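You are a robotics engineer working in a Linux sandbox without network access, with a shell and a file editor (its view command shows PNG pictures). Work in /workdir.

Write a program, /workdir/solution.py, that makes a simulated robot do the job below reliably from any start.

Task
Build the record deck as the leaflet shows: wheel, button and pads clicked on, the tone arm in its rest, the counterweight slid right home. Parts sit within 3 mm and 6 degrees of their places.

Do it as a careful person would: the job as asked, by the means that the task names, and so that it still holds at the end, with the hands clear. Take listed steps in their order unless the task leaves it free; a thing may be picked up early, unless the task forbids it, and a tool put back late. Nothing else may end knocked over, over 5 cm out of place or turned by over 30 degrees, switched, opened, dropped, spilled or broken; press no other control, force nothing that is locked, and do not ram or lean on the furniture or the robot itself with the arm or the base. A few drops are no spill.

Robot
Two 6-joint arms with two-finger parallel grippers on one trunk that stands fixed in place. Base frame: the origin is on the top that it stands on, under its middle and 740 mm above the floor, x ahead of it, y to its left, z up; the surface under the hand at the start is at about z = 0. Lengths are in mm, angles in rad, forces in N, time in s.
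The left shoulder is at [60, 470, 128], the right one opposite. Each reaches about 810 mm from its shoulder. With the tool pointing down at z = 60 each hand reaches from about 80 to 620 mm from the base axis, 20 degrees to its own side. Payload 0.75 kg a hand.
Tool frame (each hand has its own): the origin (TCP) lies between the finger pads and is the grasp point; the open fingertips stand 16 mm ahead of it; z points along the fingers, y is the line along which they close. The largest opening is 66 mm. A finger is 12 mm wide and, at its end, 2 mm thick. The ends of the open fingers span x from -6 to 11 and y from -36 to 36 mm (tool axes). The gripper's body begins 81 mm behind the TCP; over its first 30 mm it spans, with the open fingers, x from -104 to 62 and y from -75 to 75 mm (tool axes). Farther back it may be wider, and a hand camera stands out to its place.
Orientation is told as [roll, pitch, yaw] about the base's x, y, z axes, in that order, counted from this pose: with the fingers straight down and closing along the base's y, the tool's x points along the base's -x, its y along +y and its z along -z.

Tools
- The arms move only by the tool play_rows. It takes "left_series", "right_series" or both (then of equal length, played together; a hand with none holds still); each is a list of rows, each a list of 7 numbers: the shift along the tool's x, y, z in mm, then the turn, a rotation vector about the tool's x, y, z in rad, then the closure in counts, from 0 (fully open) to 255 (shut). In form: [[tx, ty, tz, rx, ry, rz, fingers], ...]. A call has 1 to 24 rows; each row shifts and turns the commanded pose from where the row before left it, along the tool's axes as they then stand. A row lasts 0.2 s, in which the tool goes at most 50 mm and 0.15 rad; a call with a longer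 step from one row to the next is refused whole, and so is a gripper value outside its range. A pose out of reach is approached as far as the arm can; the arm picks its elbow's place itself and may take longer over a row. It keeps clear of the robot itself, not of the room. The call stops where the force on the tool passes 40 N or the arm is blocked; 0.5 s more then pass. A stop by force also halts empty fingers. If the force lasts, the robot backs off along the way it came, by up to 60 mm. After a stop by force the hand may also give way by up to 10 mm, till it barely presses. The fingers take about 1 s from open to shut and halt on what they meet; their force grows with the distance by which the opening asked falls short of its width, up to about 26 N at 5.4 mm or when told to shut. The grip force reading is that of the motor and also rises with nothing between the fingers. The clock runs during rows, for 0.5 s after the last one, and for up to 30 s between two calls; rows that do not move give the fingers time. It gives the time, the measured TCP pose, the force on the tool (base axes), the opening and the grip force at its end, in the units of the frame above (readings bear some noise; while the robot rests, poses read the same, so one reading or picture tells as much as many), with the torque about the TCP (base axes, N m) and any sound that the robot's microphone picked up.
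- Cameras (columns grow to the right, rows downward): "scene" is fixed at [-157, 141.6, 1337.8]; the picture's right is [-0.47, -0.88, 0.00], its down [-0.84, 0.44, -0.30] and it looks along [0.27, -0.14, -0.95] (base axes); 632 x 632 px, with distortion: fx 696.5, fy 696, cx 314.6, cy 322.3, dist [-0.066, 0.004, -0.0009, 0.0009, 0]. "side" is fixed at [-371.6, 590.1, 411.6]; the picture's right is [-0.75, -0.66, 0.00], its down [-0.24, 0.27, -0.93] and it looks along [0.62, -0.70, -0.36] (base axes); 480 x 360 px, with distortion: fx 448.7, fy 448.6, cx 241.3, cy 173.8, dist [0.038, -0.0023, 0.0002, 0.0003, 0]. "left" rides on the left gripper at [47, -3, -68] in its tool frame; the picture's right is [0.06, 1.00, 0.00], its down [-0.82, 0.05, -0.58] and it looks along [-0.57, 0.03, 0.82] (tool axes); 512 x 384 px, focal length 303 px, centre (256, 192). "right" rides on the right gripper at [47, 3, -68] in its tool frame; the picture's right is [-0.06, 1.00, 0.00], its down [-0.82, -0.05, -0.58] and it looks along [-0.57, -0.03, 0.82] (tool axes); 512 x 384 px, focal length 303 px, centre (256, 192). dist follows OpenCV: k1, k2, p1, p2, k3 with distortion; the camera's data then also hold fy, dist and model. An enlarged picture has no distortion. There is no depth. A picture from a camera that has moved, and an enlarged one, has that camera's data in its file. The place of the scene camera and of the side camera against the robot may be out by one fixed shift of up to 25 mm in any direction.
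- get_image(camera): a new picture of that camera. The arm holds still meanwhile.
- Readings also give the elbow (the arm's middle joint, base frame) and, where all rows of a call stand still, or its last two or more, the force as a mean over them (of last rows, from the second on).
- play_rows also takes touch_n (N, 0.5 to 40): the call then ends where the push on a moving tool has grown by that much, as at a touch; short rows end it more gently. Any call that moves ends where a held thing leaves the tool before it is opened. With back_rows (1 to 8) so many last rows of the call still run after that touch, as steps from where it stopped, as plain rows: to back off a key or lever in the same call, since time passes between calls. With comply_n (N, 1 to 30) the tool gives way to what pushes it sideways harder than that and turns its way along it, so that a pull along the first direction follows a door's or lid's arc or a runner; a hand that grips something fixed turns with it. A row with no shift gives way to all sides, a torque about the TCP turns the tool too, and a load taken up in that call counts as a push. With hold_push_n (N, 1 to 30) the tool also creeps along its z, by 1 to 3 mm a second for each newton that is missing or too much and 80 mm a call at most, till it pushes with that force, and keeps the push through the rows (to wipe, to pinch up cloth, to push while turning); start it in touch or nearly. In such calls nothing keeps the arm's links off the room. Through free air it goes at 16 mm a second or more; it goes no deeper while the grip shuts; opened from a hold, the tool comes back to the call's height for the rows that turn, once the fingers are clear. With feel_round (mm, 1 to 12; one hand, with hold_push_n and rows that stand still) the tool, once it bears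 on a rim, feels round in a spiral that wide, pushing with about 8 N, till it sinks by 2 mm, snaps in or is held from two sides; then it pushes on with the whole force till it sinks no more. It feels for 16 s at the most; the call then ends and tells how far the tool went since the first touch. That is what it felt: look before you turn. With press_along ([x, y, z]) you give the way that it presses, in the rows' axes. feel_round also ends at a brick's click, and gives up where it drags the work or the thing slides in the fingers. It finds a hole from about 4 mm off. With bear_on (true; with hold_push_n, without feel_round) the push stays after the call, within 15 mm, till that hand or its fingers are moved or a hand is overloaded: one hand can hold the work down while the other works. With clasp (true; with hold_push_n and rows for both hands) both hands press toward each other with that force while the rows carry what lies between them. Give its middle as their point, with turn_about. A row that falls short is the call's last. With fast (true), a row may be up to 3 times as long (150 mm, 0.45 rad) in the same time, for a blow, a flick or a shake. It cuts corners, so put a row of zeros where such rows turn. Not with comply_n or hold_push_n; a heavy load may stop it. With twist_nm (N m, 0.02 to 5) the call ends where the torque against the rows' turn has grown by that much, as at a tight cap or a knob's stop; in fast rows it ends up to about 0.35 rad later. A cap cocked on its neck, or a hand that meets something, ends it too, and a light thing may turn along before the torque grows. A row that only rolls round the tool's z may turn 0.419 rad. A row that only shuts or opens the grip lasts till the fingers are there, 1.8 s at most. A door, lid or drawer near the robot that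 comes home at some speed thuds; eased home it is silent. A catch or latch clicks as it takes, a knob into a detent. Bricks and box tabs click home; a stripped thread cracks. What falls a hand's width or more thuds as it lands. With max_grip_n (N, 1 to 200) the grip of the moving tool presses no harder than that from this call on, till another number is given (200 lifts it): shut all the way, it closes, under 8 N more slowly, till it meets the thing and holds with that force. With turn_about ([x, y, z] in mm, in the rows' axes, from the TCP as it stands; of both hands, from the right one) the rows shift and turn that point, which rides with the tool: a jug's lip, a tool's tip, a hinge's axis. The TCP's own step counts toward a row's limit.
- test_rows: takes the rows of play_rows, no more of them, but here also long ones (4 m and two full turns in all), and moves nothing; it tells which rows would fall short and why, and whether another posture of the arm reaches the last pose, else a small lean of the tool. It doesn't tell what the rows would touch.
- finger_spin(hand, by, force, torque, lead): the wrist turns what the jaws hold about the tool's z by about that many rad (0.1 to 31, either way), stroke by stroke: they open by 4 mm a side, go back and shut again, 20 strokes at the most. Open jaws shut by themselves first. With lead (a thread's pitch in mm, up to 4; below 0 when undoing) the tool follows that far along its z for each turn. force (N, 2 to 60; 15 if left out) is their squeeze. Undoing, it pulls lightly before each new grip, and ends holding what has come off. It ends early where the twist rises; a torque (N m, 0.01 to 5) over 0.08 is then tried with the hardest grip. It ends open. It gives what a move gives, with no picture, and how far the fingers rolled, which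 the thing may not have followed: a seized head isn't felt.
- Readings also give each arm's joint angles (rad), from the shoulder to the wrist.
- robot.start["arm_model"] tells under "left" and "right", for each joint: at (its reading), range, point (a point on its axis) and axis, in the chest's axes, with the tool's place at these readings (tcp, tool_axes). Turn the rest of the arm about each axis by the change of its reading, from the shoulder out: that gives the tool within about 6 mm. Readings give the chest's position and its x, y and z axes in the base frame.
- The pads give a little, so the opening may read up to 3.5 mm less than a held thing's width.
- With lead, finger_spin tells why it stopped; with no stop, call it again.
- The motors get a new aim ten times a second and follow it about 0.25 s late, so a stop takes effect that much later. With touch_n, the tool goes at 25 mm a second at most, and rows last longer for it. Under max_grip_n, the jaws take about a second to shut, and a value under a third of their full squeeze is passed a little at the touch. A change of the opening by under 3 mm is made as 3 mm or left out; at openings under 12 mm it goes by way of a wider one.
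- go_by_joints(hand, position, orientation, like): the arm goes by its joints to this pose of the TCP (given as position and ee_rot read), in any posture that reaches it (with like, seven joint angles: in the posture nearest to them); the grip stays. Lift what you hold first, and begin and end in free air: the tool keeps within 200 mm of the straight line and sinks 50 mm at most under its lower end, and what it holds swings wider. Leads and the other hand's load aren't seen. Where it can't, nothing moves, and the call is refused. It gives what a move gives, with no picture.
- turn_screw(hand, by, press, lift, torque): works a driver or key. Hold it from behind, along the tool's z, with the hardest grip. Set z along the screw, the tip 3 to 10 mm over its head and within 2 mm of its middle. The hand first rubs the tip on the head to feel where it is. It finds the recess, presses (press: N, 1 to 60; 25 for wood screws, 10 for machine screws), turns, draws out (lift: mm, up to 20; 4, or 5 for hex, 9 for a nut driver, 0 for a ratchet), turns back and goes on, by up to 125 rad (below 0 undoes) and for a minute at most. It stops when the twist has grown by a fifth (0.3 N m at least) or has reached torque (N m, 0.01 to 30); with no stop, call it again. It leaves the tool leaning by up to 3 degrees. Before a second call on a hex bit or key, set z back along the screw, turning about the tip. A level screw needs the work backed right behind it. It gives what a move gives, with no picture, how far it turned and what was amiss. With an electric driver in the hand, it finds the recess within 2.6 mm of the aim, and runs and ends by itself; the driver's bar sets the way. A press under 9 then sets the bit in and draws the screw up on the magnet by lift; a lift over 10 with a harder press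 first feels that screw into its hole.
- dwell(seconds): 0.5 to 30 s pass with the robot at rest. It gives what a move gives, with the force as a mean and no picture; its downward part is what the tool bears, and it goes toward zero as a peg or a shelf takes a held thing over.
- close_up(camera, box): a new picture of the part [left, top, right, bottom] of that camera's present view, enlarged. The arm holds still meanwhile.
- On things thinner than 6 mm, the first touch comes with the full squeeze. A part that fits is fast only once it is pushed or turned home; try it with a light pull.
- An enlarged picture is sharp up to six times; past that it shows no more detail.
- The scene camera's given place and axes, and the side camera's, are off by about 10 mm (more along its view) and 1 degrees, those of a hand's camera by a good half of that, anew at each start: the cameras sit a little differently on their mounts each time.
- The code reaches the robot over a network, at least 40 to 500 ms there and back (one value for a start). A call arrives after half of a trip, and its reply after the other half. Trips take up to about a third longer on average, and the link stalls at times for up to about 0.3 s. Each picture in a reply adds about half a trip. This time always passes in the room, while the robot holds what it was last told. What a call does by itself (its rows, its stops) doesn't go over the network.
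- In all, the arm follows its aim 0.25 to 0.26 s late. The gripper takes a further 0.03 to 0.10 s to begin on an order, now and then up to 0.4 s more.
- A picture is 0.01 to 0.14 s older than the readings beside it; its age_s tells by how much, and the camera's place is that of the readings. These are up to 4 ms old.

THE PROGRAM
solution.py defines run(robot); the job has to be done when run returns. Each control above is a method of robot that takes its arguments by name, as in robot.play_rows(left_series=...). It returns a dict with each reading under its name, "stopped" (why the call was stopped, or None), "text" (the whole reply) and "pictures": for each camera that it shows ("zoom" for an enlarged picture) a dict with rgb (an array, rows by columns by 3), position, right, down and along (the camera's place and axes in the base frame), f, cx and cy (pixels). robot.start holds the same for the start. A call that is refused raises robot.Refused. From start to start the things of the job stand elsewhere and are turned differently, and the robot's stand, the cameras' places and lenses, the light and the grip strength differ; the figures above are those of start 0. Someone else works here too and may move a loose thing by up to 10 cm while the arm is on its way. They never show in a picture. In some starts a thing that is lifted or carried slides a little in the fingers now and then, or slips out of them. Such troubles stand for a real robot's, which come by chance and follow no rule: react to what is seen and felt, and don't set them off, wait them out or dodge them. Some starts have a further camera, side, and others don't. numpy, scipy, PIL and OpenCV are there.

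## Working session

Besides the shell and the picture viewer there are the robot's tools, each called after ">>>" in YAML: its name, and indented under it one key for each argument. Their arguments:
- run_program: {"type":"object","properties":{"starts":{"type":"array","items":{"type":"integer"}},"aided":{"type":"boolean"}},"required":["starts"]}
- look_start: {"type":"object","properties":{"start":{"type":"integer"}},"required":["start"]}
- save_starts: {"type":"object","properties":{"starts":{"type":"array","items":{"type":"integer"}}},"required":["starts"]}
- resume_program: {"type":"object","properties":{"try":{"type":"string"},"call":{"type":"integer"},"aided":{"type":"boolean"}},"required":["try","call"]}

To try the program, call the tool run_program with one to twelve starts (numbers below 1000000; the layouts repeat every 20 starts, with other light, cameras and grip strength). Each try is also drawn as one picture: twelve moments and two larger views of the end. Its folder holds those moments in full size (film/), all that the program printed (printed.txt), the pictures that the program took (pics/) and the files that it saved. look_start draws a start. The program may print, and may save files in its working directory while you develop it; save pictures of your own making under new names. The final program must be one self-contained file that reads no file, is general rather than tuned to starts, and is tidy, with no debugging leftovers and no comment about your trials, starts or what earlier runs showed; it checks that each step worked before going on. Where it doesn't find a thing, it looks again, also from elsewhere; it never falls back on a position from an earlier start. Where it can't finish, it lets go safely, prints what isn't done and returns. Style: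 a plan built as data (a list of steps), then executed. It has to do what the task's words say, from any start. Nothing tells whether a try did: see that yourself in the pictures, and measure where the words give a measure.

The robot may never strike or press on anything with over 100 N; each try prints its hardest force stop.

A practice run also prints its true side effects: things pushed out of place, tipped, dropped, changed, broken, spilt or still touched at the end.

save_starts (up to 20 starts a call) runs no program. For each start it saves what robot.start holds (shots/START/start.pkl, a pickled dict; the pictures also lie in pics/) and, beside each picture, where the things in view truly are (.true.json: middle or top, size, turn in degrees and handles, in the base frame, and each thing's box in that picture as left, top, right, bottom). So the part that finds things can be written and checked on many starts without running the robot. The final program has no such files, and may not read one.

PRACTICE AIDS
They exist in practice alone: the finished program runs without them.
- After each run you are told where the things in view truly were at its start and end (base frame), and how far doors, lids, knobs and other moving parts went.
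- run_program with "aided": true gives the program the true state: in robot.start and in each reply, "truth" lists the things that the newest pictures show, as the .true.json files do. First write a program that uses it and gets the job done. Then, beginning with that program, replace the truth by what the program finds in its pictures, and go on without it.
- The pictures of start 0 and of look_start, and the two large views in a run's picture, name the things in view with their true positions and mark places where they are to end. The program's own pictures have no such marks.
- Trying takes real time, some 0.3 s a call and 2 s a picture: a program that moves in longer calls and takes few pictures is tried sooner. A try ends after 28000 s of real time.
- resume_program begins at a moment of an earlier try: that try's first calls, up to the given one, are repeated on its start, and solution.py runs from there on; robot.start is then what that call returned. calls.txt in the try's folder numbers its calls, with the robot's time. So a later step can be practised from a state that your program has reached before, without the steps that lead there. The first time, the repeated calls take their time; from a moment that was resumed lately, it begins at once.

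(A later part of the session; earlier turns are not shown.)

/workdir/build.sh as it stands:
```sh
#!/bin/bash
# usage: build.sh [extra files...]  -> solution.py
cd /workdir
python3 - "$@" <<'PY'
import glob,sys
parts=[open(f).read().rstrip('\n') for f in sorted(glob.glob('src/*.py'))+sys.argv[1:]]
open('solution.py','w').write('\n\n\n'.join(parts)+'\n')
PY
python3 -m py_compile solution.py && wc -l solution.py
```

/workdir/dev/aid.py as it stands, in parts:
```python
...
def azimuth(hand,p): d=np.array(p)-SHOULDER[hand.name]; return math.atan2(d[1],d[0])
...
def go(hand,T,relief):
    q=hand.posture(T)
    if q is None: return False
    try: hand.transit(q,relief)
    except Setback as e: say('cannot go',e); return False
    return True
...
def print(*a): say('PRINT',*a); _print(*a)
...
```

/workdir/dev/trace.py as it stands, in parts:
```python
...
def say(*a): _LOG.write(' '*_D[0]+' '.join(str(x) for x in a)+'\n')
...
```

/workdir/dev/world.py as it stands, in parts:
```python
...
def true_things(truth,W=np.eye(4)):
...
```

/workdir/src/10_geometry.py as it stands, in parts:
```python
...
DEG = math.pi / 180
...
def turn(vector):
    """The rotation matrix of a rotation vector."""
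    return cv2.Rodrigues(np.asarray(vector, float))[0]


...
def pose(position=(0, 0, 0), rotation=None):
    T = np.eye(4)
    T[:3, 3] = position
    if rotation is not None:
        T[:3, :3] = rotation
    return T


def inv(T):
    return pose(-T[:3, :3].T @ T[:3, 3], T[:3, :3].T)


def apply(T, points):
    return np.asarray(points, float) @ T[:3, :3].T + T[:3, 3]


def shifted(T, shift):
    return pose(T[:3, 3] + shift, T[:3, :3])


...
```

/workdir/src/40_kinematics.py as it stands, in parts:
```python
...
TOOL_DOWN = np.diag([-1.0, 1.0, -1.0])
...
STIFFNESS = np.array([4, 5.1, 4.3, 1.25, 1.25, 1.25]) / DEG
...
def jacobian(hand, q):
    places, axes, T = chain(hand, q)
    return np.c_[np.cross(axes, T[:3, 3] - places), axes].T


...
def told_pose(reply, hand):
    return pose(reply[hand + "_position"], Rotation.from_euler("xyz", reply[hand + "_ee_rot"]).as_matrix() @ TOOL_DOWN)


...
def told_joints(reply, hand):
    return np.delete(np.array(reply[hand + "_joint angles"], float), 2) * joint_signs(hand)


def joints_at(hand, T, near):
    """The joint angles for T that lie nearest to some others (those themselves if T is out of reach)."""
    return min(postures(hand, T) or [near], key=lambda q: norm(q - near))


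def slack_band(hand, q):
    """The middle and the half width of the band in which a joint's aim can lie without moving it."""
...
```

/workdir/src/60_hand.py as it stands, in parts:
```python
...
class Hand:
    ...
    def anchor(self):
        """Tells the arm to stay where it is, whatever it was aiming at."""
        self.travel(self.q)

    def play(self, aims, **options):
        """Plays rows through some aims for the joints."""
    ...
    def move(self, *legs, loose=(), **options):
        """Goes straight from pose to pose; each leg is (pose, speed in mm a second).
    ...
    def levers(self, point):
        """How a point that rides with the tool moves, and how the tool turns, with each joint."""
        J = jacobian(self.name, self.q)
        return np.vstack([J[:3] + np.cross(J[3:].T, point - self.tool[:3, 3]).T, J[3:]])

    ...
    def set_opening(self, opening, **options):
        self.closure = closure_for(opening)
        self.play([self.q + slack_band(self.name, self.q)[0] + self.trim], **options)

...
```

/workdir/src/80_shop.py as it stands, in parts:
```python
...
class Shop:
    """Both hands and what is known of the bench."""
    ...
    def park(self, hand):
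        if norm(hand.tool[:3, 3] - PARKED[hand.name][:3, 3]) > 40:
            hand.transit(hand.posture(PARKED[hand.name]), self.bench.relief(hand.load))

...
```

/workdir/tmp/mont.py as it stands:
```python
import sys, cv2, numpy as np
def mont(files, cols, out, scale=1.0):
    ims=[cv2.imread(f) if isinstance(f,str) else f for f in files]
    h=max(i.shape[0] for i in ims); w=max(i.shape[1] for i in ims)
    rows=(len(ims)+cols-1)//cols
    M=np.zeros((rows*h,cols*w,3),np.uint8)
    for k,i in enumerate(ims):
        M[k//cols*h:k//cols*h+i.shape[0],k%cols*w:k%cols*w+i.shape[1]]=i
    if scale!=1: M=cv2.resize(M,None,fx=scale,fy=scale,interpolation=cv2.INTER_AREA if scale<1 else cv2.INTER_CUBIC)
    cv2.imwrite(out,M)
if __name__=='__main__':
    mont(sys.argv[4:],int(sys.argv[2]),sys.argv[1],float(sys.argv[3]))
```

View /workdir/runs/030_start0/film.png

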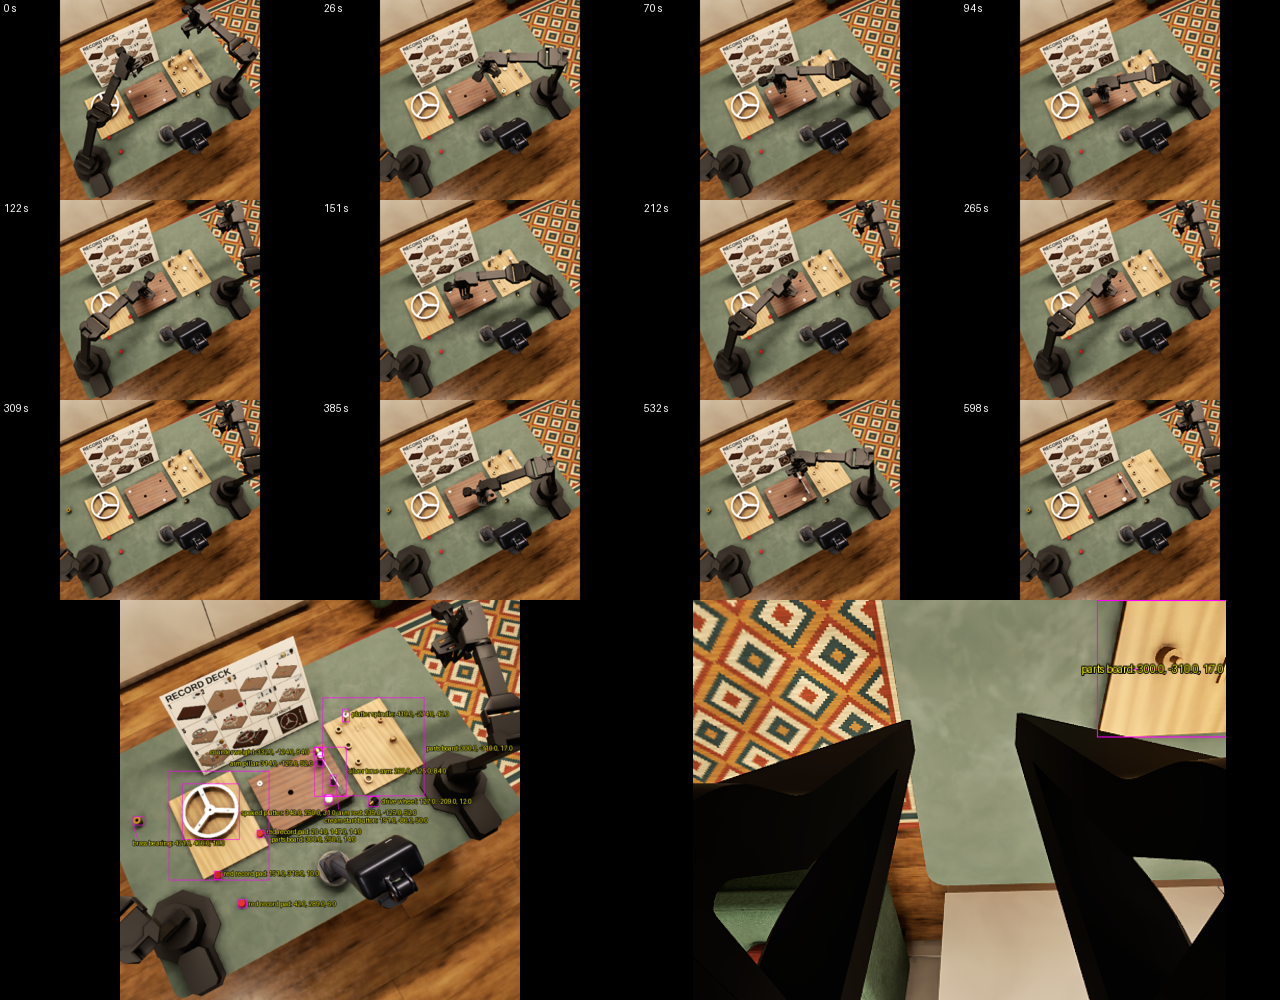

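```bash
cd /workdir && ./L 030_start13 200 190; grep -h "^cal " runs/02[0-9]*/log.txt | cut -c1-150
```

```text
/workdir/runs/030_start13
cal [0.8 1.7 1.  1.3 0.7 0.8 0.9 1.7]
cal [0.8 1.7 1.  1.3 0.7 0.8 0.9 1.7 0.8 1.6 1.1 0.8 1.3 0.5 0.6 2.2]
lying wheel 0.83 low 0.8
== bearing clock 43.4
 confirm #34 s0.73 d(-0.4 0.1 0.6 0.1 -0.1 0.0) v2  
 inspect #39 s0.58 h0 d(-1.0 0.3 -0.1 -0.5 0.3 0.2) v3 open 22.1 
take #39  right cost 6.9 lean 12 w24 op42 short4 tool(0.6 0.0 35.2) 
refit #42 s0.70 d(-0.1 -0.2 -0.0 -0.0 -0.0 0.0) v5  
inspect #45 s0.60 h0 d(-0.0 -0.0 -0.0 -0.0 0.0 -0.0) v6 open 22.1 
 settle #50  (0.0 -0.7 5.6) (-0.1 0.6 5.6) (0.5 -0.3 6.7) (0.4 -0.1 6.9) 
 inspect #53 s0.49 h0 d(-0.0 -0.2 -0.0 -0.6 0.1 0.0) v7 open 22.1 
slip_on #53  True (0.1 0.1 -0.6) (0.0 0.1 -4.1) F(0.6 2.0 -0.9) 
drive #56  (-0.2 0.0 8.5) (0.3 0.2 3.1) (-0.1 0.6 -0.4) F(0.4 0.3 0.0) 
let go at (-0.9 -0.9 3.6) rot(-1.4 2.0 74.9) F(0.4 0.3 0.0)
standing_out #59 s0.75 d(-0.3 0.1 -0.3 0.3 -0.1 -0.0) v8 -0.3 
== spindle clock 90.8
 confirm #64 s0.69 d(-0.7 -0.9 0.4 0.3 -0.2 -0.0) v9  
 inspect #69 s0.73 h0 d(0.1 -0.1 -0.5 -0.6 0.2 0.0) v10 open 5.8 
take #69  right cost 3.5 lean 12 w7 op25 short0 tool(1.7 0.0 57.3) 
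refit #74 s0.78 d(-0.1 -0.1 0.0 0.0 -0.0 0.0) v12  
inspect #78 s0.69 h0 d(0.0 -0.0 -0.1 -0.0 -0.0 -0.0) v13 open 5.8 
 settle #82  (0.5 -0.2 6.6) (-0.6 0.1 6.2) (-0.3 0.1 6.4) 
 inspect #84 s0.68 h0 d(0.0 0.1 -0.0 0.0 -0.0 -0.0) v14 open 5.8 
slip_on #84  True (0.1 -0.0 -2.9) F(2.0 4.1 0.9) 
drive #101  (0.2 -0.1 27.3) (-0.9 0.1 25.8)4 (-0.6 0.2 23.6)6 (-0.6 0.2 22.5)6 (-0.9 0.3 21.2)9 (-1.9 0.3 18.6)12 (-2.2 0.5 14.3)12 (-1.5 0.4 13.1)10 (-1.8 0.6 11.8)13 (-2.0 0.6 10.7)16 (-2.
let go at (-1.7 -1.9 1.8) rot(0.1 0.5 74.7) F(2.3 5.3 14.3)
standing_out #104 s0.76 d(-0.2 0.3 4.7 2.1 0.1 0.0) v15 4.7 
press #107   !! the left arm has no clear way
PRINT spindle: the left arm has no clear way
located spindle [264.9  54.8  20.5]
 confirm #114 s0.69 d(-1.0 0.6 1.3 0.5 0.9 0.0) v16  
 inspect #119 s0.57 h0 d(0.7 -0.2 -1.5 0.8 0.3 0.0) v17 open 5.8 
take #119  left cost 3.2 lean 0 w7 op25 short0 tool(3.0 0.0 54.8) 
refit #124 s0.10 d(0.5 -1.3 -0.0 -0.0 0.0 -0.0) v19  !! the bearing isn't where it was
PRINT spindle: the bearing isn't where it was
inspect #127 s0.59 h0 d(0.0 -0.0 -0.0 -0.0 0.0 0.0) v20 open 5.8 
set_down #127   !! it can't be brought there as it is held
recover failed it can't be brought there as it is held
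== wheel clock 195.4
 confirm #131 s0.84 d(-0.9 1.0 -0.6 0.0 0.1 -0.0) v21  
 inspect #136 s0.82 h0 d(0.5 0.4 -0.0 -0.0 0.1 0.2) v22 open 21.4 
take #136  right cost 8.7 lean 50 w23 op41 short0 tool(-4.8 0.0 30.7) 
PRINT wheel: the right arm has no clear way
inspect #139 s0.37 h2 d(-2.1 -0.5 2.0 -0.4 -0.6 -0.0) v23 open 5.8 
refit #143 s0.62 d(-0.5 -0.1 -0.0 0.0 0.0 0.0) v25  
inspect #146 s0.38 h0 d(-0.0 0.0 0.1 -0.0 -0.0 0.0) v26 open 5.8 
 settle #148  (-0.0 0.2 5.8) 
slip_on #151  False (0.6 -0.6 2.2) (1.0 -0.7 2.2) (1.2 -0.6 2.2) F(0.9 -1.8 5.7) 
inspect #153 s0.36 h1 d(-0.6 0.7 0.7 0.3 -0.1 0.0) v27 open 5.8 
 settle #160  (0.1 0.5 6.6) (0.8 -0.4 6.7) (-0.6 -0.5 7.1) (-0.6 -0.0 6.9) (-0.6 -0.0 7.1) (-0.4 -0.1 7.3) 
slip_on #163  False (0.6 0.0 2.6) (1.6 -0.1 2.7) (2.7 -0.1 2.4) F(2.0 -0.7 4.6) 
inspect #165 s0.38 h1 d(-2.1 2.1 -0.0 2.9 2.9 0.0) v28 open 5.8 
 settle #167  (0.1 -0.1 6.5) 
slip_on #170  False (3.8 0.2 5.0) (3.7 0.3 5.0) (4.0 0.3 4.8) F(-0.5 0.7 3.1) 
inspect #172 s0.37 h1 d(-2.6 2.2 1.0 3.2 4.1 0.0) v29 open 5.8 
 settle #176  (0.5 0.2 5.6) (0.4 0.2 5.5) (-0.2 0.0 4.8) 
slip_on #179  False (0.4 -0.2 2.5) (1.9 -0.3 2.5) (1.8 -0.3 2.5) F(1.6 -1.9 4.1) 
inspect #181 s0.36 h1 d(-1.5 1.7 0.3 1.9 1.7 0.0) v30 open 5.9 
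 settle #188  (-0.5 -0.6 4.3) (-0.4 -0.7 4.4) (-0.4 -0.6 4.4) (-0.3 -0.3 4.4) (-0.2 -0.4 4.6) (-0.2 -0.5 4.7) 
slip_on #191  False (2.3 -0.3 2.3) (2.9 -0.3 2.1) (3.0 -0.3 2.2) F(0.4 -0.5 3.0) 
inspect #193 s0.35 h1 d(-2.8 2.5 0.3 2.9 3.3 0.1) v31 open 5.9 
 settle #196  (1.6 0.5 5.9) (-0.0 -0.0 5.9) 
slip_on #199  False (3.9 0.3 4.9) (4.0 0.3 4.8) (3.9 0.3 4.8) F(0.2 -1.6 3.1) 
PRINT wheel: it doesn't slip onto its seat
inspect #203 s0.33 h1 d(-2.6 2.7 0.6 3.3 3.1 0.1) v32 open 5.9 
 let go at (92.5 353.7 -35.5) rot(0.0 -0.8 -0.2) F(-2.6 1.5 4.8)
 confirm #208 s0.29 d(1.0 1.2 6.8 0.0 0.8 0.0) v33  
set_down #208   
inspect #211 s0.85 h0 d(-0.1 -0.0 0.2 0.0 0.4 -0.0) v34 open 21.4 
 let go at (70.2 -606.7 -28.2) rot(-0.3 89.9 -0.0) F(-0.4 -0.3 -1.2)
 confirm #217 s0.77 d(0.5 -4.5 0.0 0.0 0.1 0.4) v35  
set_down #217   
located wheel [ 421.  -498.6   12. ]
lying wheel 0.71 low -0.5
== button clock 367.0
 confirm #225 s0.66 d(-0.3 -0.7 0.2 -0.1 0.1 -0.0) v37  
 inspect #230 s0.66 h0 d(-0.3 0.4 -0.1 -0.2 0.0 0.0) v38 open 24.8 
take #230  right cost 4.8 lean 0 w26 op44 short0 tool(3.0 0.0 16.5) 
refit #233 s0.70 d(0.5 0.5 0.0 -0.0 -0.0 -0.1) v40  
inspect #236 s0.72 h0 d(-0.0 -0.0 0.0 0.0 0.0 -0.0) v41 open 24.8 
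 settle #241  (0.3 0.6 6.4) (0.2 0.5 6.6) (0.5 0.0 6.6) (-0.2 0.1 6.9) 
slip_on #244  False (-0.1 -0.6 -0.5) (-0.2 -0.5 -0.6) (-0.1 -0.3 -0.7) F(0.7 0.1 -0.1) 
inspect #246 s0.72 h0 d(-0.0 0.0 0.0 0.0 0.0 -0.0) v42 open 24.8 
 settle #250  (0.2 -0.5 5.2) (-0.0 -0.6 5.4) (0.1 -0.2 5.5) 
 inspect #252 s0.72 h0 d(-0.0 -0.0 0.0 0.0 0.0 -0.0) v43 open 24.8 
slip_on #252  True (-0.4 0.1 -3.0) F(0.4 0.2 -0.9) 
drive #259  (-0.2 0.1 6.3) (-0.2 0.3 2.5)2 (0.2 0.3 2.5)0 (0.2 0.4 2.2)5 (-0.2 0.4 2.1)10 (-0.3 0.5 2.0)15 (-0.5 0.7 1.9)18 F(1.6 4.4 17.8) 
let go at (-0.8 -0.4 1.9) rot(-1.0 1.2 75.0) F(1.6 4.4 17.8)
standing_out #262 s0.73 d(0.1 -0.1 2.4 -0.2 0.0 0.0) v44 2.4 
 settle #269  (-0.4 0.0 5.5) (-0.2 0.1 5.5) 
  # 275 play_rows | heard: snap
 drive #275  (-0.9 0.4 8.3) (-0.6 1.0 6.7) (-0.6 1.1 6.6)4 (-0.7 1.1 6.6)8 (-0.7 1.1 6.4)13 (-1.3 1.5 5.7)18 F(0.9 2.0 17.3) 
press #276   
standing_out #277 s0.74 d(0.0 -0.2 1.4 -0.2 0.1 0.0) v45 1.4 
== rest clock 459.0
 confirm #280 s0.62 d(-0.4 -0.3 -0.3 -0.1 0.1 0.4) v46  
 inspect #285 s0.58 h0 d(0.1 -0.0 -0.2 -0.9 -0.4 0.4) v47 open 15.8 
take #285  right cost 3.5 lean 0 w17 op35 short0 tool(3.0 0.0 64.5) 
refit #290 s0.59 d(-0.3 -0.3 -0.0 0.0 -0.0 -0.0) v49  
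inspect #293 s0.65 h0 d(-0.0 0.0 0.0 0.0 0.0 0.0) v50 open 15.8 
 settle #298  (-0.7 -0.2 6.7) (-0.3 0.3 6.8) (-0.0 1.0 7.1) (-0.3 0.2 7.0) 
 inspect #300 s0.64 h0 d(0.1 0.0 0.0 -0.0 -0.2 0.0) v51 open 15.8 
slip_on #300  True (-0.0 -0.1 -2.7) F(-1.2 -1.2 -1.2) 
drive #308  (0.1 0.7 16.2) (-0.5 0.5 13.6)2 (-0.5 0.8 10.3)2 (-0.5 0.9 6.9)1 (-0.7 1.1 5.0)0 (-0.8 1.2 1.3)2 (-1.1 1.0 0.3)1 (-1.1 1.1 -0.6)4 F(-0.2 2.2 -1.3) 
let go at (-1.2 -2.3 -0.4) rot(-3.6 0.1 0.0) F(-0.2 2.2 -1.3)
standing_out #311 s0.59 d(0.3 -0.2 -0.9 -0.1 0.2 -0.3) v52 -0.9 
== pillar clock 519.7
 confirm #316 s0.73 d(-0.0 -0.3 0.3 -0.1 -0.1 -0.0) v53  
 inspect #321 s0.74 h0 d(-0.1 0.3 -0.3 -0.4 -0.3 0.1) v54 open 16.5 
take #321  right cost 3.1 lean 0 w18 op36 short0 tool(3.0 0.0 53.8) 
refit #324 s0.59 d(0.3 0.0 0.0 0.0 0.0 -0.1) v56  
inspect #327 s0.76 h0 d(-0.0 -0.0 0.0 0.0 0.0 0.0) v57 open 16.5 
 settle #329  (-0.0 0.1 6.2) 
 inspect #331 s0.71 h0 d(-0.0 0.1 -0.0 0.2 0.0 -0.0) v58 open 16.5 
slip_on #331  True (-0.1 -0.4 -3.2) F(0.8 0.2 -1.6) 
drive #335  (0.3 -0.2 15.0) (-0.3 -0.2 9.4) (0.1 -0.3 3.4) (0.3 -0.4 -0.9) F(-2.2 -2.3 -1.7) 
let go at (-0.4 -1.8 -0.9) rot(-1.6 2.3 60.1) F(-2.2 -2.3 -1.7)
standing_out #338 s0.77 d(0.2 -0.2 -0.7 -0.0 -0.1 -0.0) v59 -0.7 
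== tone arm clock 560.1
 confirm #343 s0.73 d(-0.8 -0.2 -0.2 -0.1 0.2 0.3) v60  
 inspect #348 s0.67 h0 d(0.0 0.3 0.4 -0.0 0.4 0.0) v61 open 21.0 
take #348  right cost 3.7 lean 0 w22 op40 short0 tool(3.0 0.0 17.5) 
refit #351 s0.70 d(0.1 -0.6 -0.0 -0.0 -0.0 -0.0) v63  
inspect #353 s0.66 h0 d(0.1 -0.0 -0.0 -0.0 -0.1 0.1) v64 open 21.0 
 settle #355  (0.3 -0.2 7.0) 
 inspect #357 s0.67 h0 d(-0.0 -0.0 -0.0 0.0 0.1 -0.0) v65 open 21.0 
slip_on #357  True (-0.0 -0.5 -4.0) F(0.7 2.2 0.6) 
drive #362  (0.6 0.0 5.2) (0.5 0.2 0.6) (0.4 0.6 0.4) (0.1 0.3 0.4)5 (-0.2 0.6 -0.2)9 F(1.8 3.6 10.7) 
let go at (-0.4 0.4 -0.2) rot(-1.8 1.0 0.0) F(1.8 3.6 10.7)
standing_out #365 s0.70 d(0.1 0.0 0.1 -0.1 0.2 0.0) v66 0.1 
== weight clock 603.6
 confirm #368 s0.72 d(-0.9 -1.3 1.4 -0.3 0.1 -0.4) v67  
 inspect #373 s0.61 h0 d(0.1 0.7 -0.9 0.1 -0.1 0.0) v68 open 21.4 
take #373  right cost 8.1 lean 75 w23 op41 short0 tool(9.3 0.0 5.4) 
refit #376 s0.62 d(0.3 -0.3 -0.0 0.0 -0.0 -0.0) v70  
inspect #378 s0.60 h1 d(-0.0 1.4 -2.5 -0.0 -2.8 -1.6) v71 open 21.4 
 settle #382  (-0.6 1.1 6.4) (-0.4 0.4 6.4) (-0.2 0.3 6.6) 
 inspect #385 s0.61 h0 d(0.0 -0.0 0.0 0.0 -0.0 -0.0) v72 open 21.4 
slip_on #385  True (-0.9 0.7 -0.3) (0.2 -1.2 -3.8) F(-1.3 -1.4 -1.2) 
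drive #393  (0.1 0.3 16.8) (1.3 -1.0 13.6) (2.0 -0.9 12.0)2 (1.9 -0.9 11.3)5 (3.2 -0.8 9.2)9 (3.5 0.3 7.7)10 (3.9 0.9 4.9)13 (3.7 0.9 0.0)13 F(10.7 0.5 0.0) 
let go at (-2.2 -3.5 0.1) rot(4.6 -12.2 -157.4) F(10.7 0.5 0.0)
standing_out #396 s0.73 d(2.6 -2.3 0.1 -0.0 -0.2 0.3) v73 None 
PRINT weight: it isn't on its seat
located weight [323.3 -77.6  84. ]
 confirm #404 s0.84 d(-1.8 0.2 0.7 0.0 -0.1 0.1) v74  
 inspect #409 s0.47 h0 d(-0.1 -0.8 -1.2 0.9 -2.9 -1.5) v75 open 21.1 
take #409  right cost 7.8 lean 120 w23 op41 short0 tool(-2.2 0.0 8.2) 
refit #413 s0.07 d(-1.7 -1.2 -0.0 -0.0 -0.0 0.0) v77  !! the tone arm isn't where it was
PRINT weight: the tone arm isn't where it was
inspect #417 s0.46 h1 d(-0.4 -0.0 -0.9 0.1 -5.1 0.1) v78 open 21.1 
set_down #417   !! it can't be brought there as it is held
recover failed it can't be brought there as it is held
PRINT seated ['bearing', 'button', 'rest', 'pillar', 'tone arm']
calls 418 real 941.5499229431152 cpu 78.33076784
cal [0.9 0.6 1.9 1.4 1.2 0.7 1.7 1.9]
cal [0.9 0.6 1.9 1.4 1.2 0.7 1.7 1.9 0.8 2.5 1.2 1.5 1.6 1.  1.5 5.2]
```

```bash
cd /workdir
cat > dev/strokes.py <<'E'
# strokes.py RUN a b : per call joint lead torques, implied force
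exec(open('/workdir/dev/lib.py').read())
np.set_printoptions(precision=1)
d=glob.glob('/workdir/runs/'+sys.argv[1]+'*')[0]; a,b=int(sys.argv[2]),int(sys.argv[3])
log=pickle.load(open(d+'/calls.pkl','rb')); aim={}; prev={}
for i,(name,kw,r) in enumerate(log,1):
    if name=='go_by_joints': h=kw['hand']; aim[h]=pose(kw['position'],Rotation.from_euler('xyz',kw['orientation']).as_matrix()@TOOL_DOWN)
    elif name=='play_rows':
        h='left' if 'left_series' in kw else 'right'
        if h not in aim: continue
        for row in kw[h+'_series']: aim[h]=aim[h]@pose(row[:3],turn(row[3:6]))
    else: continue
    T=told_pose(r,h); q=joints_at(h,T,told_joints(r,h))
    if r['stopped']: aim[h]=T
    if a<=i<=b:
        qa=joints_at(h,aim[h],q); mid,half=slack_band(h,q); tau=(qa-q-mid)*STIFFNESS
        J=jacobian(h,q).copy(); J[:3]/=1000
        w=np.r_[r[h+'_ft_force'],r[h+'_wrist_torque']]; tr=-J.T@w
        rad=np.array([np.cos(q[0]),np.sin(q[0]),0]); B=np.array([rad,np.cross(Z,rad),Z])
        W=np.diag(1/np.array([1,3,2,.15,.15,.3])); F=np.linalg.lstsq(W@J[:3].T,-W@tau,rcond=None)[0]
        print(i,h[0],'dq',(q-prev.get(h,q))/DEG*10,'tau',tau,'read',tr,'F',B@F,'Fread',B@w[:3])
    prev[h]=q
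E
python3 dev/strokes.py 030_start0 53 63; echo; python3 dev/strokes.py 030_start0 72 82; echo;  python3 dev/strokes.py 030_start13 83 101
```

```text
53 r dq [-0.9  1.  -0.6  2.9  0.1  0.8] tau [ 0.4  1.1  0.3  0.1 -0.1 -0.1] read [ 0.1 -0.9 -0.6  0.1 -0.   0. ] F [-0.4 -0.3  1.9] Fread [-0.3 -0.1 -1.8]
54 r dq [-0.2  1.   0.4 -0.  -1.4  0.4] tau [ 0.1  1.2 -0.2  0.3  0.1 -0.1] read [ 0.4 -1.6 -1.   0.3  0.   0. ] F [ 0.7 -1.3  0.8] Fread [-0.6 -0.9 -3.3]
56 r dq [-0.6  0.3 -0.3  1.7  0.3  0.1] tau [ 0.2  1.5  0.1  0.2  0.1 -0. ] read [0.2 1.4 2.2 0.1 1.2 0. ] F [ 0.5 -0.8  1.6] Fread [ 6.3 -0.5  2.1]
57 r dq [-0.3  1.6  1.6  0.8 -0.8 -0.5] tau [0.1 3.4 0.8 0.3 0.2 0.1] read [-0.4  2.   2.6 -0.2  1.2 -0. ] F [ 1.  -1.3  4.4] Fread [6.9 0.8 3.2]
58 r dq [-0.1  0.4  0.4  1.3 -1.8 -0.4] tau [0.  4.  1.2 0.2 0.1 0.1] read [ 0.1  4.2  3.5 -0.   0.9 -0. ] F [ 0.5 -0.9  5.9] Fread [ 5.6 -0.1  7.6]
59 r dq [ 0.2  3.   1.1  0.7 -1.1  0. ] tau [-0.1  4.8  2.2  0.1  0.1  0. ] read [0.1 3.9 3.5 0.1 1.1 0. ] F [ 0.7 -0.6  8.1] Fread [ 5.9 -0.2  6.9]
60 r dq [ 0.2  1.6  0.  -0.2 -0.5  0.2] tau [-0.1  5.2  2.5  0.1 -0.1 -0. ] read [0.1 5.8 4.5 0.  1.  0. ] F [-0.6 -0.5  9.6] Fread [ 6.1 -0.2 10.5]
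61 r dq [ 0.   0.1  0.1  0.  -0.2 -0. ] tau [-0.   7.3  3.1  0.1 -0.2 -0. ] read [-0.1  7.3  4.9  0.   0.6 -0. ] F [-0.9 -0.3 13.1] Fread [ 3.8  0.2 13.7]
62 r dq [-0.1 -0.9  1.6  0.2 -1.9 -0.1] tau [ 0.  10.4  3.8  0.   0.   0. ] read [-0.4  8.4  6.1 -0.   1.1  0. ] F [ 0.1 -0.2 17. ] Fread [ 6.4  0.8 15.4]
63 r dq [ 0.3 -1.2  2.3 -1.  -2.4 -0. ] tau [-0.1 11.6  4.3  0.2  0.1  0. ] read [-0.1  8.   6.   0.1  1.3  0. ] F [ 0.4 -0.8 18.9] Fread [ 6.5  0.2 14.3]

72 l dq [ 0.4 -0.2 -0.2 -2.2 -2.   0.1] tau [-0.1  0.1  0.1  0.2  0.  -0. ] read [-0.4 -0.5 -0.5 -0.1 -0.1  0. ] F [ 0.1 -0.8  0.1] Fread [-0.9  0.7 -1.2]
73 l dq [ 0.1  3.7 -0.8  3.2  0.9  0.4] tau [-0.  -0.1  0.4 -0.2 -0.2 -0.1] read [0.4 0.2 0.8 0.2 0.5 0. ] F [-0.9  1.1  0.9] Fread [ 3.  -0.7  0.4]
74 l dq [-0.1  4.6 -0.2 -0.9 -1.6  0.2] tau [ 0.   1.2  0.1 -0.1 -0.1 -0. ] read [-0.2  0.  -0.3 -0.1 -0.2 -0. ] F [-0.6  0.6  1.8] Fread [-1.3  0.4  0. ]
75 l dq [ 0.3  0.3  0.1 -0.2  0.7  0.4] tau [-0.2  2.4  0.5 -0.1 -0.1 -0.1] read [-0.4  2.5  2.2 -0.2  0.5 -0. ] F [-1.1  0.4  4. ] Fread [2.8 0.8 5. ]
76 l dq [0.3 0.7 0.2 0.4 0.8 0.2] tau [-0.1  4.4  1.8 -0.3 -0.1 -0. ] read [-0.2  4.3  3.2 -0.1  0.5  0. ] F [-1.8  1.1  8.4] Fread [2.4 0.4 8.7]
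77 l dq [ 0.1 -0.3  2.6  0.  -2.2  0.1] tau [-0.1  6.9  1.8 -0.4  0.2 -0. ] read [-0.3  6.9  5.4 -0.2  1.1 -0. ] F [-0.6  1.7 10.7] Fread [ 4.8  0.6 13.6]
78 l dq [ 0.5 -0.6  1.4 -1.2 -2.   1. ] tau [-0.2  8.7  3.5 -0.3  0.  -0.1] read [-0.4  8.   5.2 -0.3  0.5  0. ] F [-1.9  1.2 15.5] Fread [ 1.3  0.7 16. ]
79 l dq [ 0.5 -1.9  3.6 -1.1 -4.7  0.9] tau [-0.2 11.7  4.  -0.4  0.5 -0.1] read [-0.5  8.8  7.2 -0.4  1.7 -0. ] F [ 0.   1.5 18.8] Fread [ 7.   1.1 17.1]
80 l dq [ 0.5  0.3 -0.  -0.7 -0.3  0.8] tau [-0.2 13.2  7.1 -0.5  0.1 -0.1] read [ 0.1 11.1  8.6 -0.1  1.8  0. ] F [-2.9  1.8 26.1] Fread [ 7.1 -0.2 21.6]
81 l dq [ 0.4 -0.1  0.8 -1.3 -1.4  0.9] tau [-0.2 15.6  8.2 -0.5  0.4 -0.1] read [-0.3 13.5 11.2 -0.3  2.7 -0. ] F [-2.   1.8 30. ] Fread [11.   0.7 25.9]
82 l dq [ 0.6 -0.5  1.6 -1.2 -2.3  1.1] tau [-0.2 17.2  8.7 -0.4  0.7 -0.1] read [-0.4 12.8 11.  -0.3  3.  -0. ] F [-1.2  1.8 32. ] Fread [12.   0.8 24.1]

83 r dq [ 0.1  9.7  0.1 -0.3 -4.1  0.6] tau [-0.   0.3 -0.   0.1  0.1 -0.1] read [0.2 0.5 1.2 0.  0.8 0. ] F [ 0.7 -0.4  0. ] Fread [ 4.5 -0.4  0.9]
85 r dq [ 0.1  0.5  0.4 -0.1  0.2  0.2] tau [-0.1  1.2 -0.2  0.1  0.2 -0. ] read [ 0.2 -0.5 -0.1  0.1  0.3  0. ] F [ 0.8 -0.6  0.7] Fread [ 0.9 -0.3 -1.3]
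86 r dq [-0.  -0.3  3.3  0.1 -0.6 -0.7] tau [ 0.   3.8 -0.1  0.1  0.4  0.1] read [0.2 0.7 0.4 0.1 0.  0. ] F [ 0.9 -0.4  3.5] Fread [-0.5 -0.5  1.1]
87 r dq [-0.3  1.4  1.8  1.4 -3.2 -0.9] tau [ 0.1  4.5  1.3 -0.1  0.4  0.1] read [ 0.2  3.2  3.  -0.   1.3 -0. ] F [0.5 0.3 6.1] Fread [ 4.8 -0.3  5.2]
88 r dq [ 0.1  0.3  1.6 -0.3 -1.9  1.3] tau [-0.1  5.   1.5  0.1  0.3 -0.2] read [-0.4  3.   2.5 -0.2  0.8 -0. ] F [-0.1 -0.4  6.9] Fread [3.  0.8 5.2]
89 r dq [-0.1 -0.2  2.9  0.7 -2.6 -0.4] tau [ 0.   7.1  2.  -0.1  0.6  0. ] read [-0.1  6.6  6.  -0.1  2.3  0. ] F [0.5 0.1 9.5] Fread [ 9.4  0.2 11.2]
90 r dq [-0.2  0.7  3.4 -0.  -1.3 -0.2] tau [ 0.1  8.2  2.7 -0.   0.5  0. ] read [0.2 5.4 4.4 0.  1.5 0. ] F [-0.8 -0.1 12. ] Fread [ 5.3 -0.3  9.1]
91 r dq [ 0.4  2.8  3.  -0.4 -3.5  1.6] tau [-0.2  7.3  2.9  0.1  0.3 -0.2] read [-0.   6.2  5.5 -0.1  2.1 -0. ] F [-1.2 -0.5 11.2] Fread [ 8.1  0.2 10.4]
92 r dq [-0.1  0.3  2.2  0.1 -4.8 -0.2] tau [ 0.   7.4  2.5 -0.1  0.3  0. ] read [-0.   3.7  2.6 -0.   0.8  0. ] F [-1.4  0.1 11. ] Fread [1.5 0.  6. ]
93 r dq [ 0.2  0.7  1.1 -0.1 -0.7  0.2] tau [-0.1  8.8  4.  -0.   0.2 -0. ] read [-0.7  4.6  3.  -0.3  0.7  0. ] F [-3.  -0.1 14.7] Fread [0.8 1.2 7.7]
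94 r dq [ 0.  -0.1  2.3  0.  -2.2 -0. ] tau [-0.  10.8  4.5 -0.1  0.4 -0. ] read [-0.5  7.7  5.9 -0.2  1.8  0. ] F [-2.6  0.2 17.3] Fread [ 5.8  0.9 12.9]
95 r dq [ 0.2 -0.1  3.2 -0.  -3.2  0.2] tau [-0.1 12.1  4.8 -0.1  0.5 -0. ] read [-0.2  7.3  5.5 -0.1  1.7  0. ] F [-2.3  0.3 18.9] Fread [ 4.9  0.3 12.2]
96 r dq [-0.1  0.1  4.1  0.1 -5.4 -0.3] tau [ 0.  12.1  4.4 -0.2  0.7  0. ] read [-0.3 10.4  8.6 -0.1  2.8  0. ] F [-1.3  0.6 18.2] Fread [10.4  0.7 17.6]
97 r dq [ 0.  -2.1  6.1  0.3 -6.2 -0.8] tau [ 0.  13.1  3.6 -0.2  0.8  0.1] read [-0.1  9.2  7.1 -0.1  2.1 -0. ] F [-0.7  0.6 18.2] Fread [ 6.9  0.3 15.7]
98 r dq [-0.  -1.   3.7 -0.  -5.5  0.4] tau [ 0.  12.7  4.6 -0.2  0.6 -0.1] read [-0.5  8.8  7.  -0.2  2.2  0. ] F [-2.   0.5 19.2] Fread [ 7.5  0.9 15. ]
99 r dq [ 0.1  0.3  4.1  0.1 -5.6 -0. ] tau [-0.1 12.   4.4 -0.2  0.8  0. ] read [ 0.2  7.9  5.9  0.   1.7 -0. ] F [-0.7  0.5 17.8] Fread [ 4.7 -0.3 13.2]
100 r dq [ 0.   0.3  0.7  0.  -1.  -0. ] tau [ 0.  12.   5.8 -0.2  0.3  0. ] read [-0.1  9.   7.1 -0.1  2.1 -0. ] F [-4.2  0.6 20.8] Fread [ 7.2  0.2 15.3]
101 r dq [-0.  -0.2  1.3  0.  -1.6 -0.1] tau [-0.  12.2  5.6 -0.2  0.3  0. ] read [ 0.2  8.5  6.4 -0.   1.9 -0. ] F [-3.9  0.6 20.7] Fread [ 5.8 -0.2 14.3]
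```

```bash
cd /workdir && cat > dev/fread.py <<'E'
exec(open('/workdir/dev/lib.py').read())
np.set_printoptions(precision=2)
D=[]
for d in sorted(glob.glob('runs/02[3-7]*')+glob.glob('runs/030*')):
    if not os.path.exists(d+'/calls.pkl'): continue
    log=pickle.load(open(d+'/calls.pkl','rb')); aim={}
    for i,(name,kw,r) in enumerate(log,1):
        if name=='go_by_joints': h=kw['hand']; aim[h]=pose(kw['position'],Rotation.from_euler('xyz',kw['orientation']).as_matrix()@TOOL_DOWN)
        elif name=='play_rows':
            h='left' if 'left_series' in kw else 'right'
            if h not in aim: continue
            for row in kw[h+'_series']: aim[h]=aim[h]@pose(row[:3],turn(row[3:6]))
        else: continue
        T=told_pose(r,h); q=joints_at(h,T,told_joints(r,h))
        if r['stopped']: aim[h]=T; continue
        qa=joints_at(h,aim[h],q); mid,half=slack_band(h,q); J=jacobian(h,q).copy(); J[:3]/=1000
        D.append((J,(qa-q)/DEG,mid/DEG,np.array(r[h+'_ft_force']),np.array(r[h+'_wrist_torque']),q,name))
print(len(D)); pickle.dump(D,open('tmp/fread.pkl','wb'))
def reg(tag,mk,sel):
    A=np.vstack([mk(*d[:3]) for d in sel]); y=np.concatenate([d[3] for d in sel]); x=np.linalg.lstsq(A,y,rcond=None)[0]
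    print(tag,len(sel),x,'rms',(y-A@x).reshape(-1,3).std(0),'of',y.reshape(-1,3).std(0))
for nm,sel in(('all',D),('contact',[d for d in D if d[3][2]>7]),('free joints',[d for d in D if d[6]=='go_by_joints'])):
    reg(nm+' pinv',lambda J,e,m:np.c_[-np.linalg.pinv(J[:3].T)*e,(np.linalg.pinv(J[:3].T)*m)[:,1:5]],sel)
    reg(nm+' full',lambda J,e,m:np.c_[-np.linalg.inv(J.T)[:3]*e,(np.linalg.inv(J.T)[:3]*m)[:,1:5]],sel)
    reg(nm+' first3',lambda J,e,m:np.c_[-np.linalg.inv(J[:3,:3].T)*e[:3],(np.linalg.inv(J[:3,:3].T)*m[:3])[:,1:]],sel)
print('torque sd',np.std([d[4] for d in D],0),np.std([d[4] for d in D if d[3][2]>7],0))
E
python3 dev/fread.py
```

```text
1137
all pinv 1137 [ 1.39  2.4   4.45  1.57  2.91 -0.    2.21  4.87  0.34  1.33] rms [1.34 1.93 2.92] of [1.97 2.91 4.98]
all full 1137 [ 0.88  1.08  1.77  0.15 -1.36 -0.23  1.16  2.3   0.6  -1.26] rms [1.31 2.21 3.62] of [1.97 2.91 4.98]
all first3 1137 [0.88 1.43 1.8  1.5  2.52] rms [1.52 2.37 3.82] of [1.97 2.91 4.98]
contact pinv 83 [  2.07   3.52   4.71   2.1    3.81   0.     4.07  11.24 -18.02   4.6 ] rms [1.05 2.01 1.88] of [1.61 4.99 6.42]
contact full 83 [  3.24   2.53   3.01  -3.48  -0.77  -0.13   4.16   9.22 176.06   8.77] rms [1.62 3.2  3.04] of [1.61 4.99 6.42]
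contact first3 83 [ 2.72  3.18  3.65  4.56 10.7 ] rms [1.62 3.28 2.32] of [1.61 4.99 6.42]
free joints pinv 189 [0.51 0.61 4.47 0.78 1.48 0.   0.38 3.92 1.32 1.52] rms [1.17 1.48 1.21] of [3.16 4.13 2.14]
free joints full 189 [ 0.3   0.73  1.18  0.45 -0.37  0.04  0.53  1.04 -0.16 -1.28] rms [0.97 1.2  1.02] of [3.16 4.13 2.14]
free joints first3 189 [0.31 0.31 2.07 0.21 1.72] rms [1.31 1.52 1.94] of [3.16 4.13 2.14]
torque sd [0.1  0.07 0.03] [0.16 0.08 0.03]
```

```bash
cd /workdir && cat > dev/exp10.py <<'E'
def experiment(robot):
    shop=Shop(robot); tr=robot.start['truth']; p=[t for t in tr if 'plinth' in t['name']][0]['centre']; P=pose((p[0],p[1],38))
    shop.bench.update(true_things(tr)); out=[]; rng=np.random.default_rng(1)
    for h in shop.hands: shop.park(h)
    for h,spots in zip(shop.hands,([((0,80),0),((-40,90),35)],[((0,-20),0),((0,-60),-20)])):
        for xy,lean in spots:
            at=apply(P,(*xy,0)); az=azimuth(h,at)
            R=turn(Z*az)@turn(-Y*lean*DEG)@TOOL_DOWN@turn(Z*90*DEG); T=pose(at,R)@pose((-3.7,0,-14.8))
            h.set_opening(0); shop.go(h,shifted(T,35*Z)); h.move((shifted(T,14*Z),30))
            def shake(aim):
                half=slack_band(h.name,h.q)[1]
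                h.play([aim+half*np.array([1,1,1,1,1,0])*a*s for a in(1.5,1.4,1.2,1.0,.8,.6) for s in(1,1,-1,-1)][:23]+[aim])
                out.append((h.name,h.q.copy(),aim-h.q,np.array(h.reply[h.name+'_ft_force']),np.array(h.reply[h.name+'_wrist_torque'])))
            for _ in range(2): shake(h.q+slack_band(h.name,h.q)[0])
            z=14
            while z>-25:
                z-=4; h.move((shifted(T,z*Z),20))
                if h.reply[h.name+'_ft_force'][2]>8: break
            q0=h.q.copy(); mid=slack_band(h.name,q0)[0]; L=h.levers(apply(h.tool,(3.7,0,14.8)))[:3]
            K=np.array([3,4,5,1.4,2,1])/DEG; B=np.array([turn(Z*az)[:,0],turn(Z*az)[:,1],Z])
            for F in[(0,0,10),(0,0,20),(4,0,20),(-4,0,20),(0,4,20),(0,-4,20),(0,0,28),(5,3,28),(-5,-3,28),(0,0,14)]:
                try: shake(q0+mid-1e-3*(np.array(F)@B@L)/K)
                except Setback as e: say(e); break
                say(h.name,F,'dq',(h.q-q0)/DEG*10,'read',B@out[-1][3])
            h.anchor(); h.move((shifted(h.tool,50*Z),60))
    pickle.dump(out,open('k.pkl','wb'))
E
./build.sh dev/world.py dev/trace.py dev/aid.py dev/exp10.py
```

```text
1736 solution.py
```

>>> run_program:
  starts: [0,13]
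  aided: true

```text
start 0: the program ran to its end; ended at 311 s after 95 calls; force stops 2, the hardest at 44 N; side effects: none; picture: runs/031_start0/film.png
truly, at the start (base frame, mm): brass bearing middle [186.0, -220.0, 24.0], turned -107.0 degrees; platter spindle middle [419.0, -274.0, 45.0], turned -104.0 degrees; spoked platter middle [340.0, 250.0, 31.0], turned -90.0 degrees; arm pillar middle [434.0, -340.0, 44.0], turned 39.0 degrees; arm rest middle [395.0, -235.0, 44.0], turned -90.0 degrees; silver tone arm middle [306.0, -375.0, 30.0], turned -90.0 degrees; counterweight middle [357.0, -269.0, 19.0], turned 109.0 degrees; drive wheel middle [131.0, -294.0, 12.0], turned 165.0 degrees; cream start button middle [322.0, -310.0, 17.0], turned -84.0 degrees; red record pad middle [151.0, 316.0, 10.0], turned 73.0 degrees; red record pad middle [42.0, 289.0, 6.0], turned -117.0 degrees; red record pad middle [204.0, 147.0, 14.0], turned -2.0 degrees; record deck plinth middle [270.0, -30.0, 26.0], turned -90.0 degrees; leaflet middle [562.0, 11.0, 133.0], turned -90.0 degrees; parts board middle [300.0, -310.0, 17.0], turned -90.0 degrees; parts board middle [300.0, 250.0, 14.0], turned -90.0 degrees
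truly, at the end (base frame, mm): brass bearing middle [186.0, -220.0, 24.0], turned -107.0 degrees; platter spindle middle [419.0, -274.0, 45.0], turned -104.0 degrees; spoked platter middle [340.0, 250.0, 31.0], turned -90.0 degrees; arm pillar middle [434.0, -340.0, 44.0], turned 39.0 degrees; arm rest middle [395.0, -235.0, 44.0], turned -90.0 degrees; silver tone arm middle [306.0, -375.0, 30.0], turned -90.0 degrees; counterweight middle [357.0, -269.0, 19.0], turned 109.0 degrees; drive wheel middle [131.0, -294.0, 12.0], turned 165.0 degrees; cream start button middle [322.0, -310.0, 17.0], turned -84.0 degrees; red record pad middle [151.0, 316.0, 10.0], turned 73.0 degrees; red record pad middle [42.0, 289.0, 6.0], turned -117.0 degrees; red record pad middle [204.0, 147.0, 14.0], turned -2.0 degrees; record deck plinth middle [270.0, -30.0, 26.0], turned -90.0 degrees; parts board middle [300.0, -310.0, 17.0], turned -90.0 degrees; leaflet middle [562.0, 11.0, 133.0], turned -90.0 degrees; parts board middle [300.0, 250.0, 14.0], turned -90.0 degrees

start 13: the program ran to its end; ended at 281 s after 88 calls; force stops 3, the hardest at 44 N; side effects: none; picture: runs/031_start13/film.png
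truly, at the start (base frame, mm): brass bearing middle [208.0, -161.0, 24.0], turned -78.0 degrees; platter spindle middle [418.0, -245.0, 45.0], turned 21.0 degrees; spoked platter middle [340.0, 300.0, 31.0], turned -90.0 degrees; arm pillar middle [328.0, -165.0, 44.0], turned -56.0 degrees; arm rest middle [402.0, -200.0, 44.0], turned -92.0 degrees; silver tone arm middle [309.0, -337.0, 30.0], turned -92.0 degrees; counterweight middle [341.0, -263.0, 19.0], turned 139.0 degrees; drive wheel middle [138.0, -209.0, 12.0], turned -30.0 degrees; cream start button middle [285.0, -266.0, 17.0], turned -92.0 degrees; red record pad middle [222.0, 314.0, 14.0], turned 32.0 degrees; red record pad middle [165.0, 298.0, 14.0], turned 93.0 degrees; red record pad middle [164.0, 229.0, 14.0], turned -27.0 degrees; record deck plinth middle [270.0, 20.0, 26.0], turned -90.0 degrees; parts board middle [305.0, -272.0, 17.0], turned -92.0 degrees; leaflet middle [564.0, 29.0, 133.0], turned -90.0 degrees; parts board middle [300.0, 300.0, 14.0], turned -90.0 degrees
truly, at the end (base frame, mm): brass bearing middle [208.0, -161.0, 24.0], turned -78.0 degrees; platter spindle middle [418.0, -245.0, 45.0], turned 21.0 degrees; spoked platter middle [340.0, 300.0, 31.0], turned -90.0 degrees; arm pillar middle [328.0, -165.0, 44.0], turned -56.0 degrees; arm rest middle [402.0, -200.0, 44.0], turned -92.0 degrees; silver tone arm middle [309.0, -337.0, 30.0], turned -92.0 degrees; counterweight middle [341.0, -263.0, 19.0], turned 139.0 degrees; drive wheel middle [138.0, -209.0, 12.0], turned -30.0 degrees; cream start button middle [285.0, -266.0, 17.0], turned -92.0 degrees; red record pad middle [222.0, 314.0, 14.0], turned 32.0 degrees; red record pad middle [165.0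, 298.0, 14.0], turned 93.0 degrees; red record pad middle [164.0, 229.0, 14.0], turned -27.0 degrees; record deck plinth middle [270.0, 20.0, 26.0], turned -90.0 degrees; parts board middle [305.0, -272.0, 17.0], turned -92.0 degrees; leaflet middle [564.0, 29.0, 133.0], turned -90.0 degrees; parts board middle [300.0, 300.0, 14.0], turned -90.0 degrees
```

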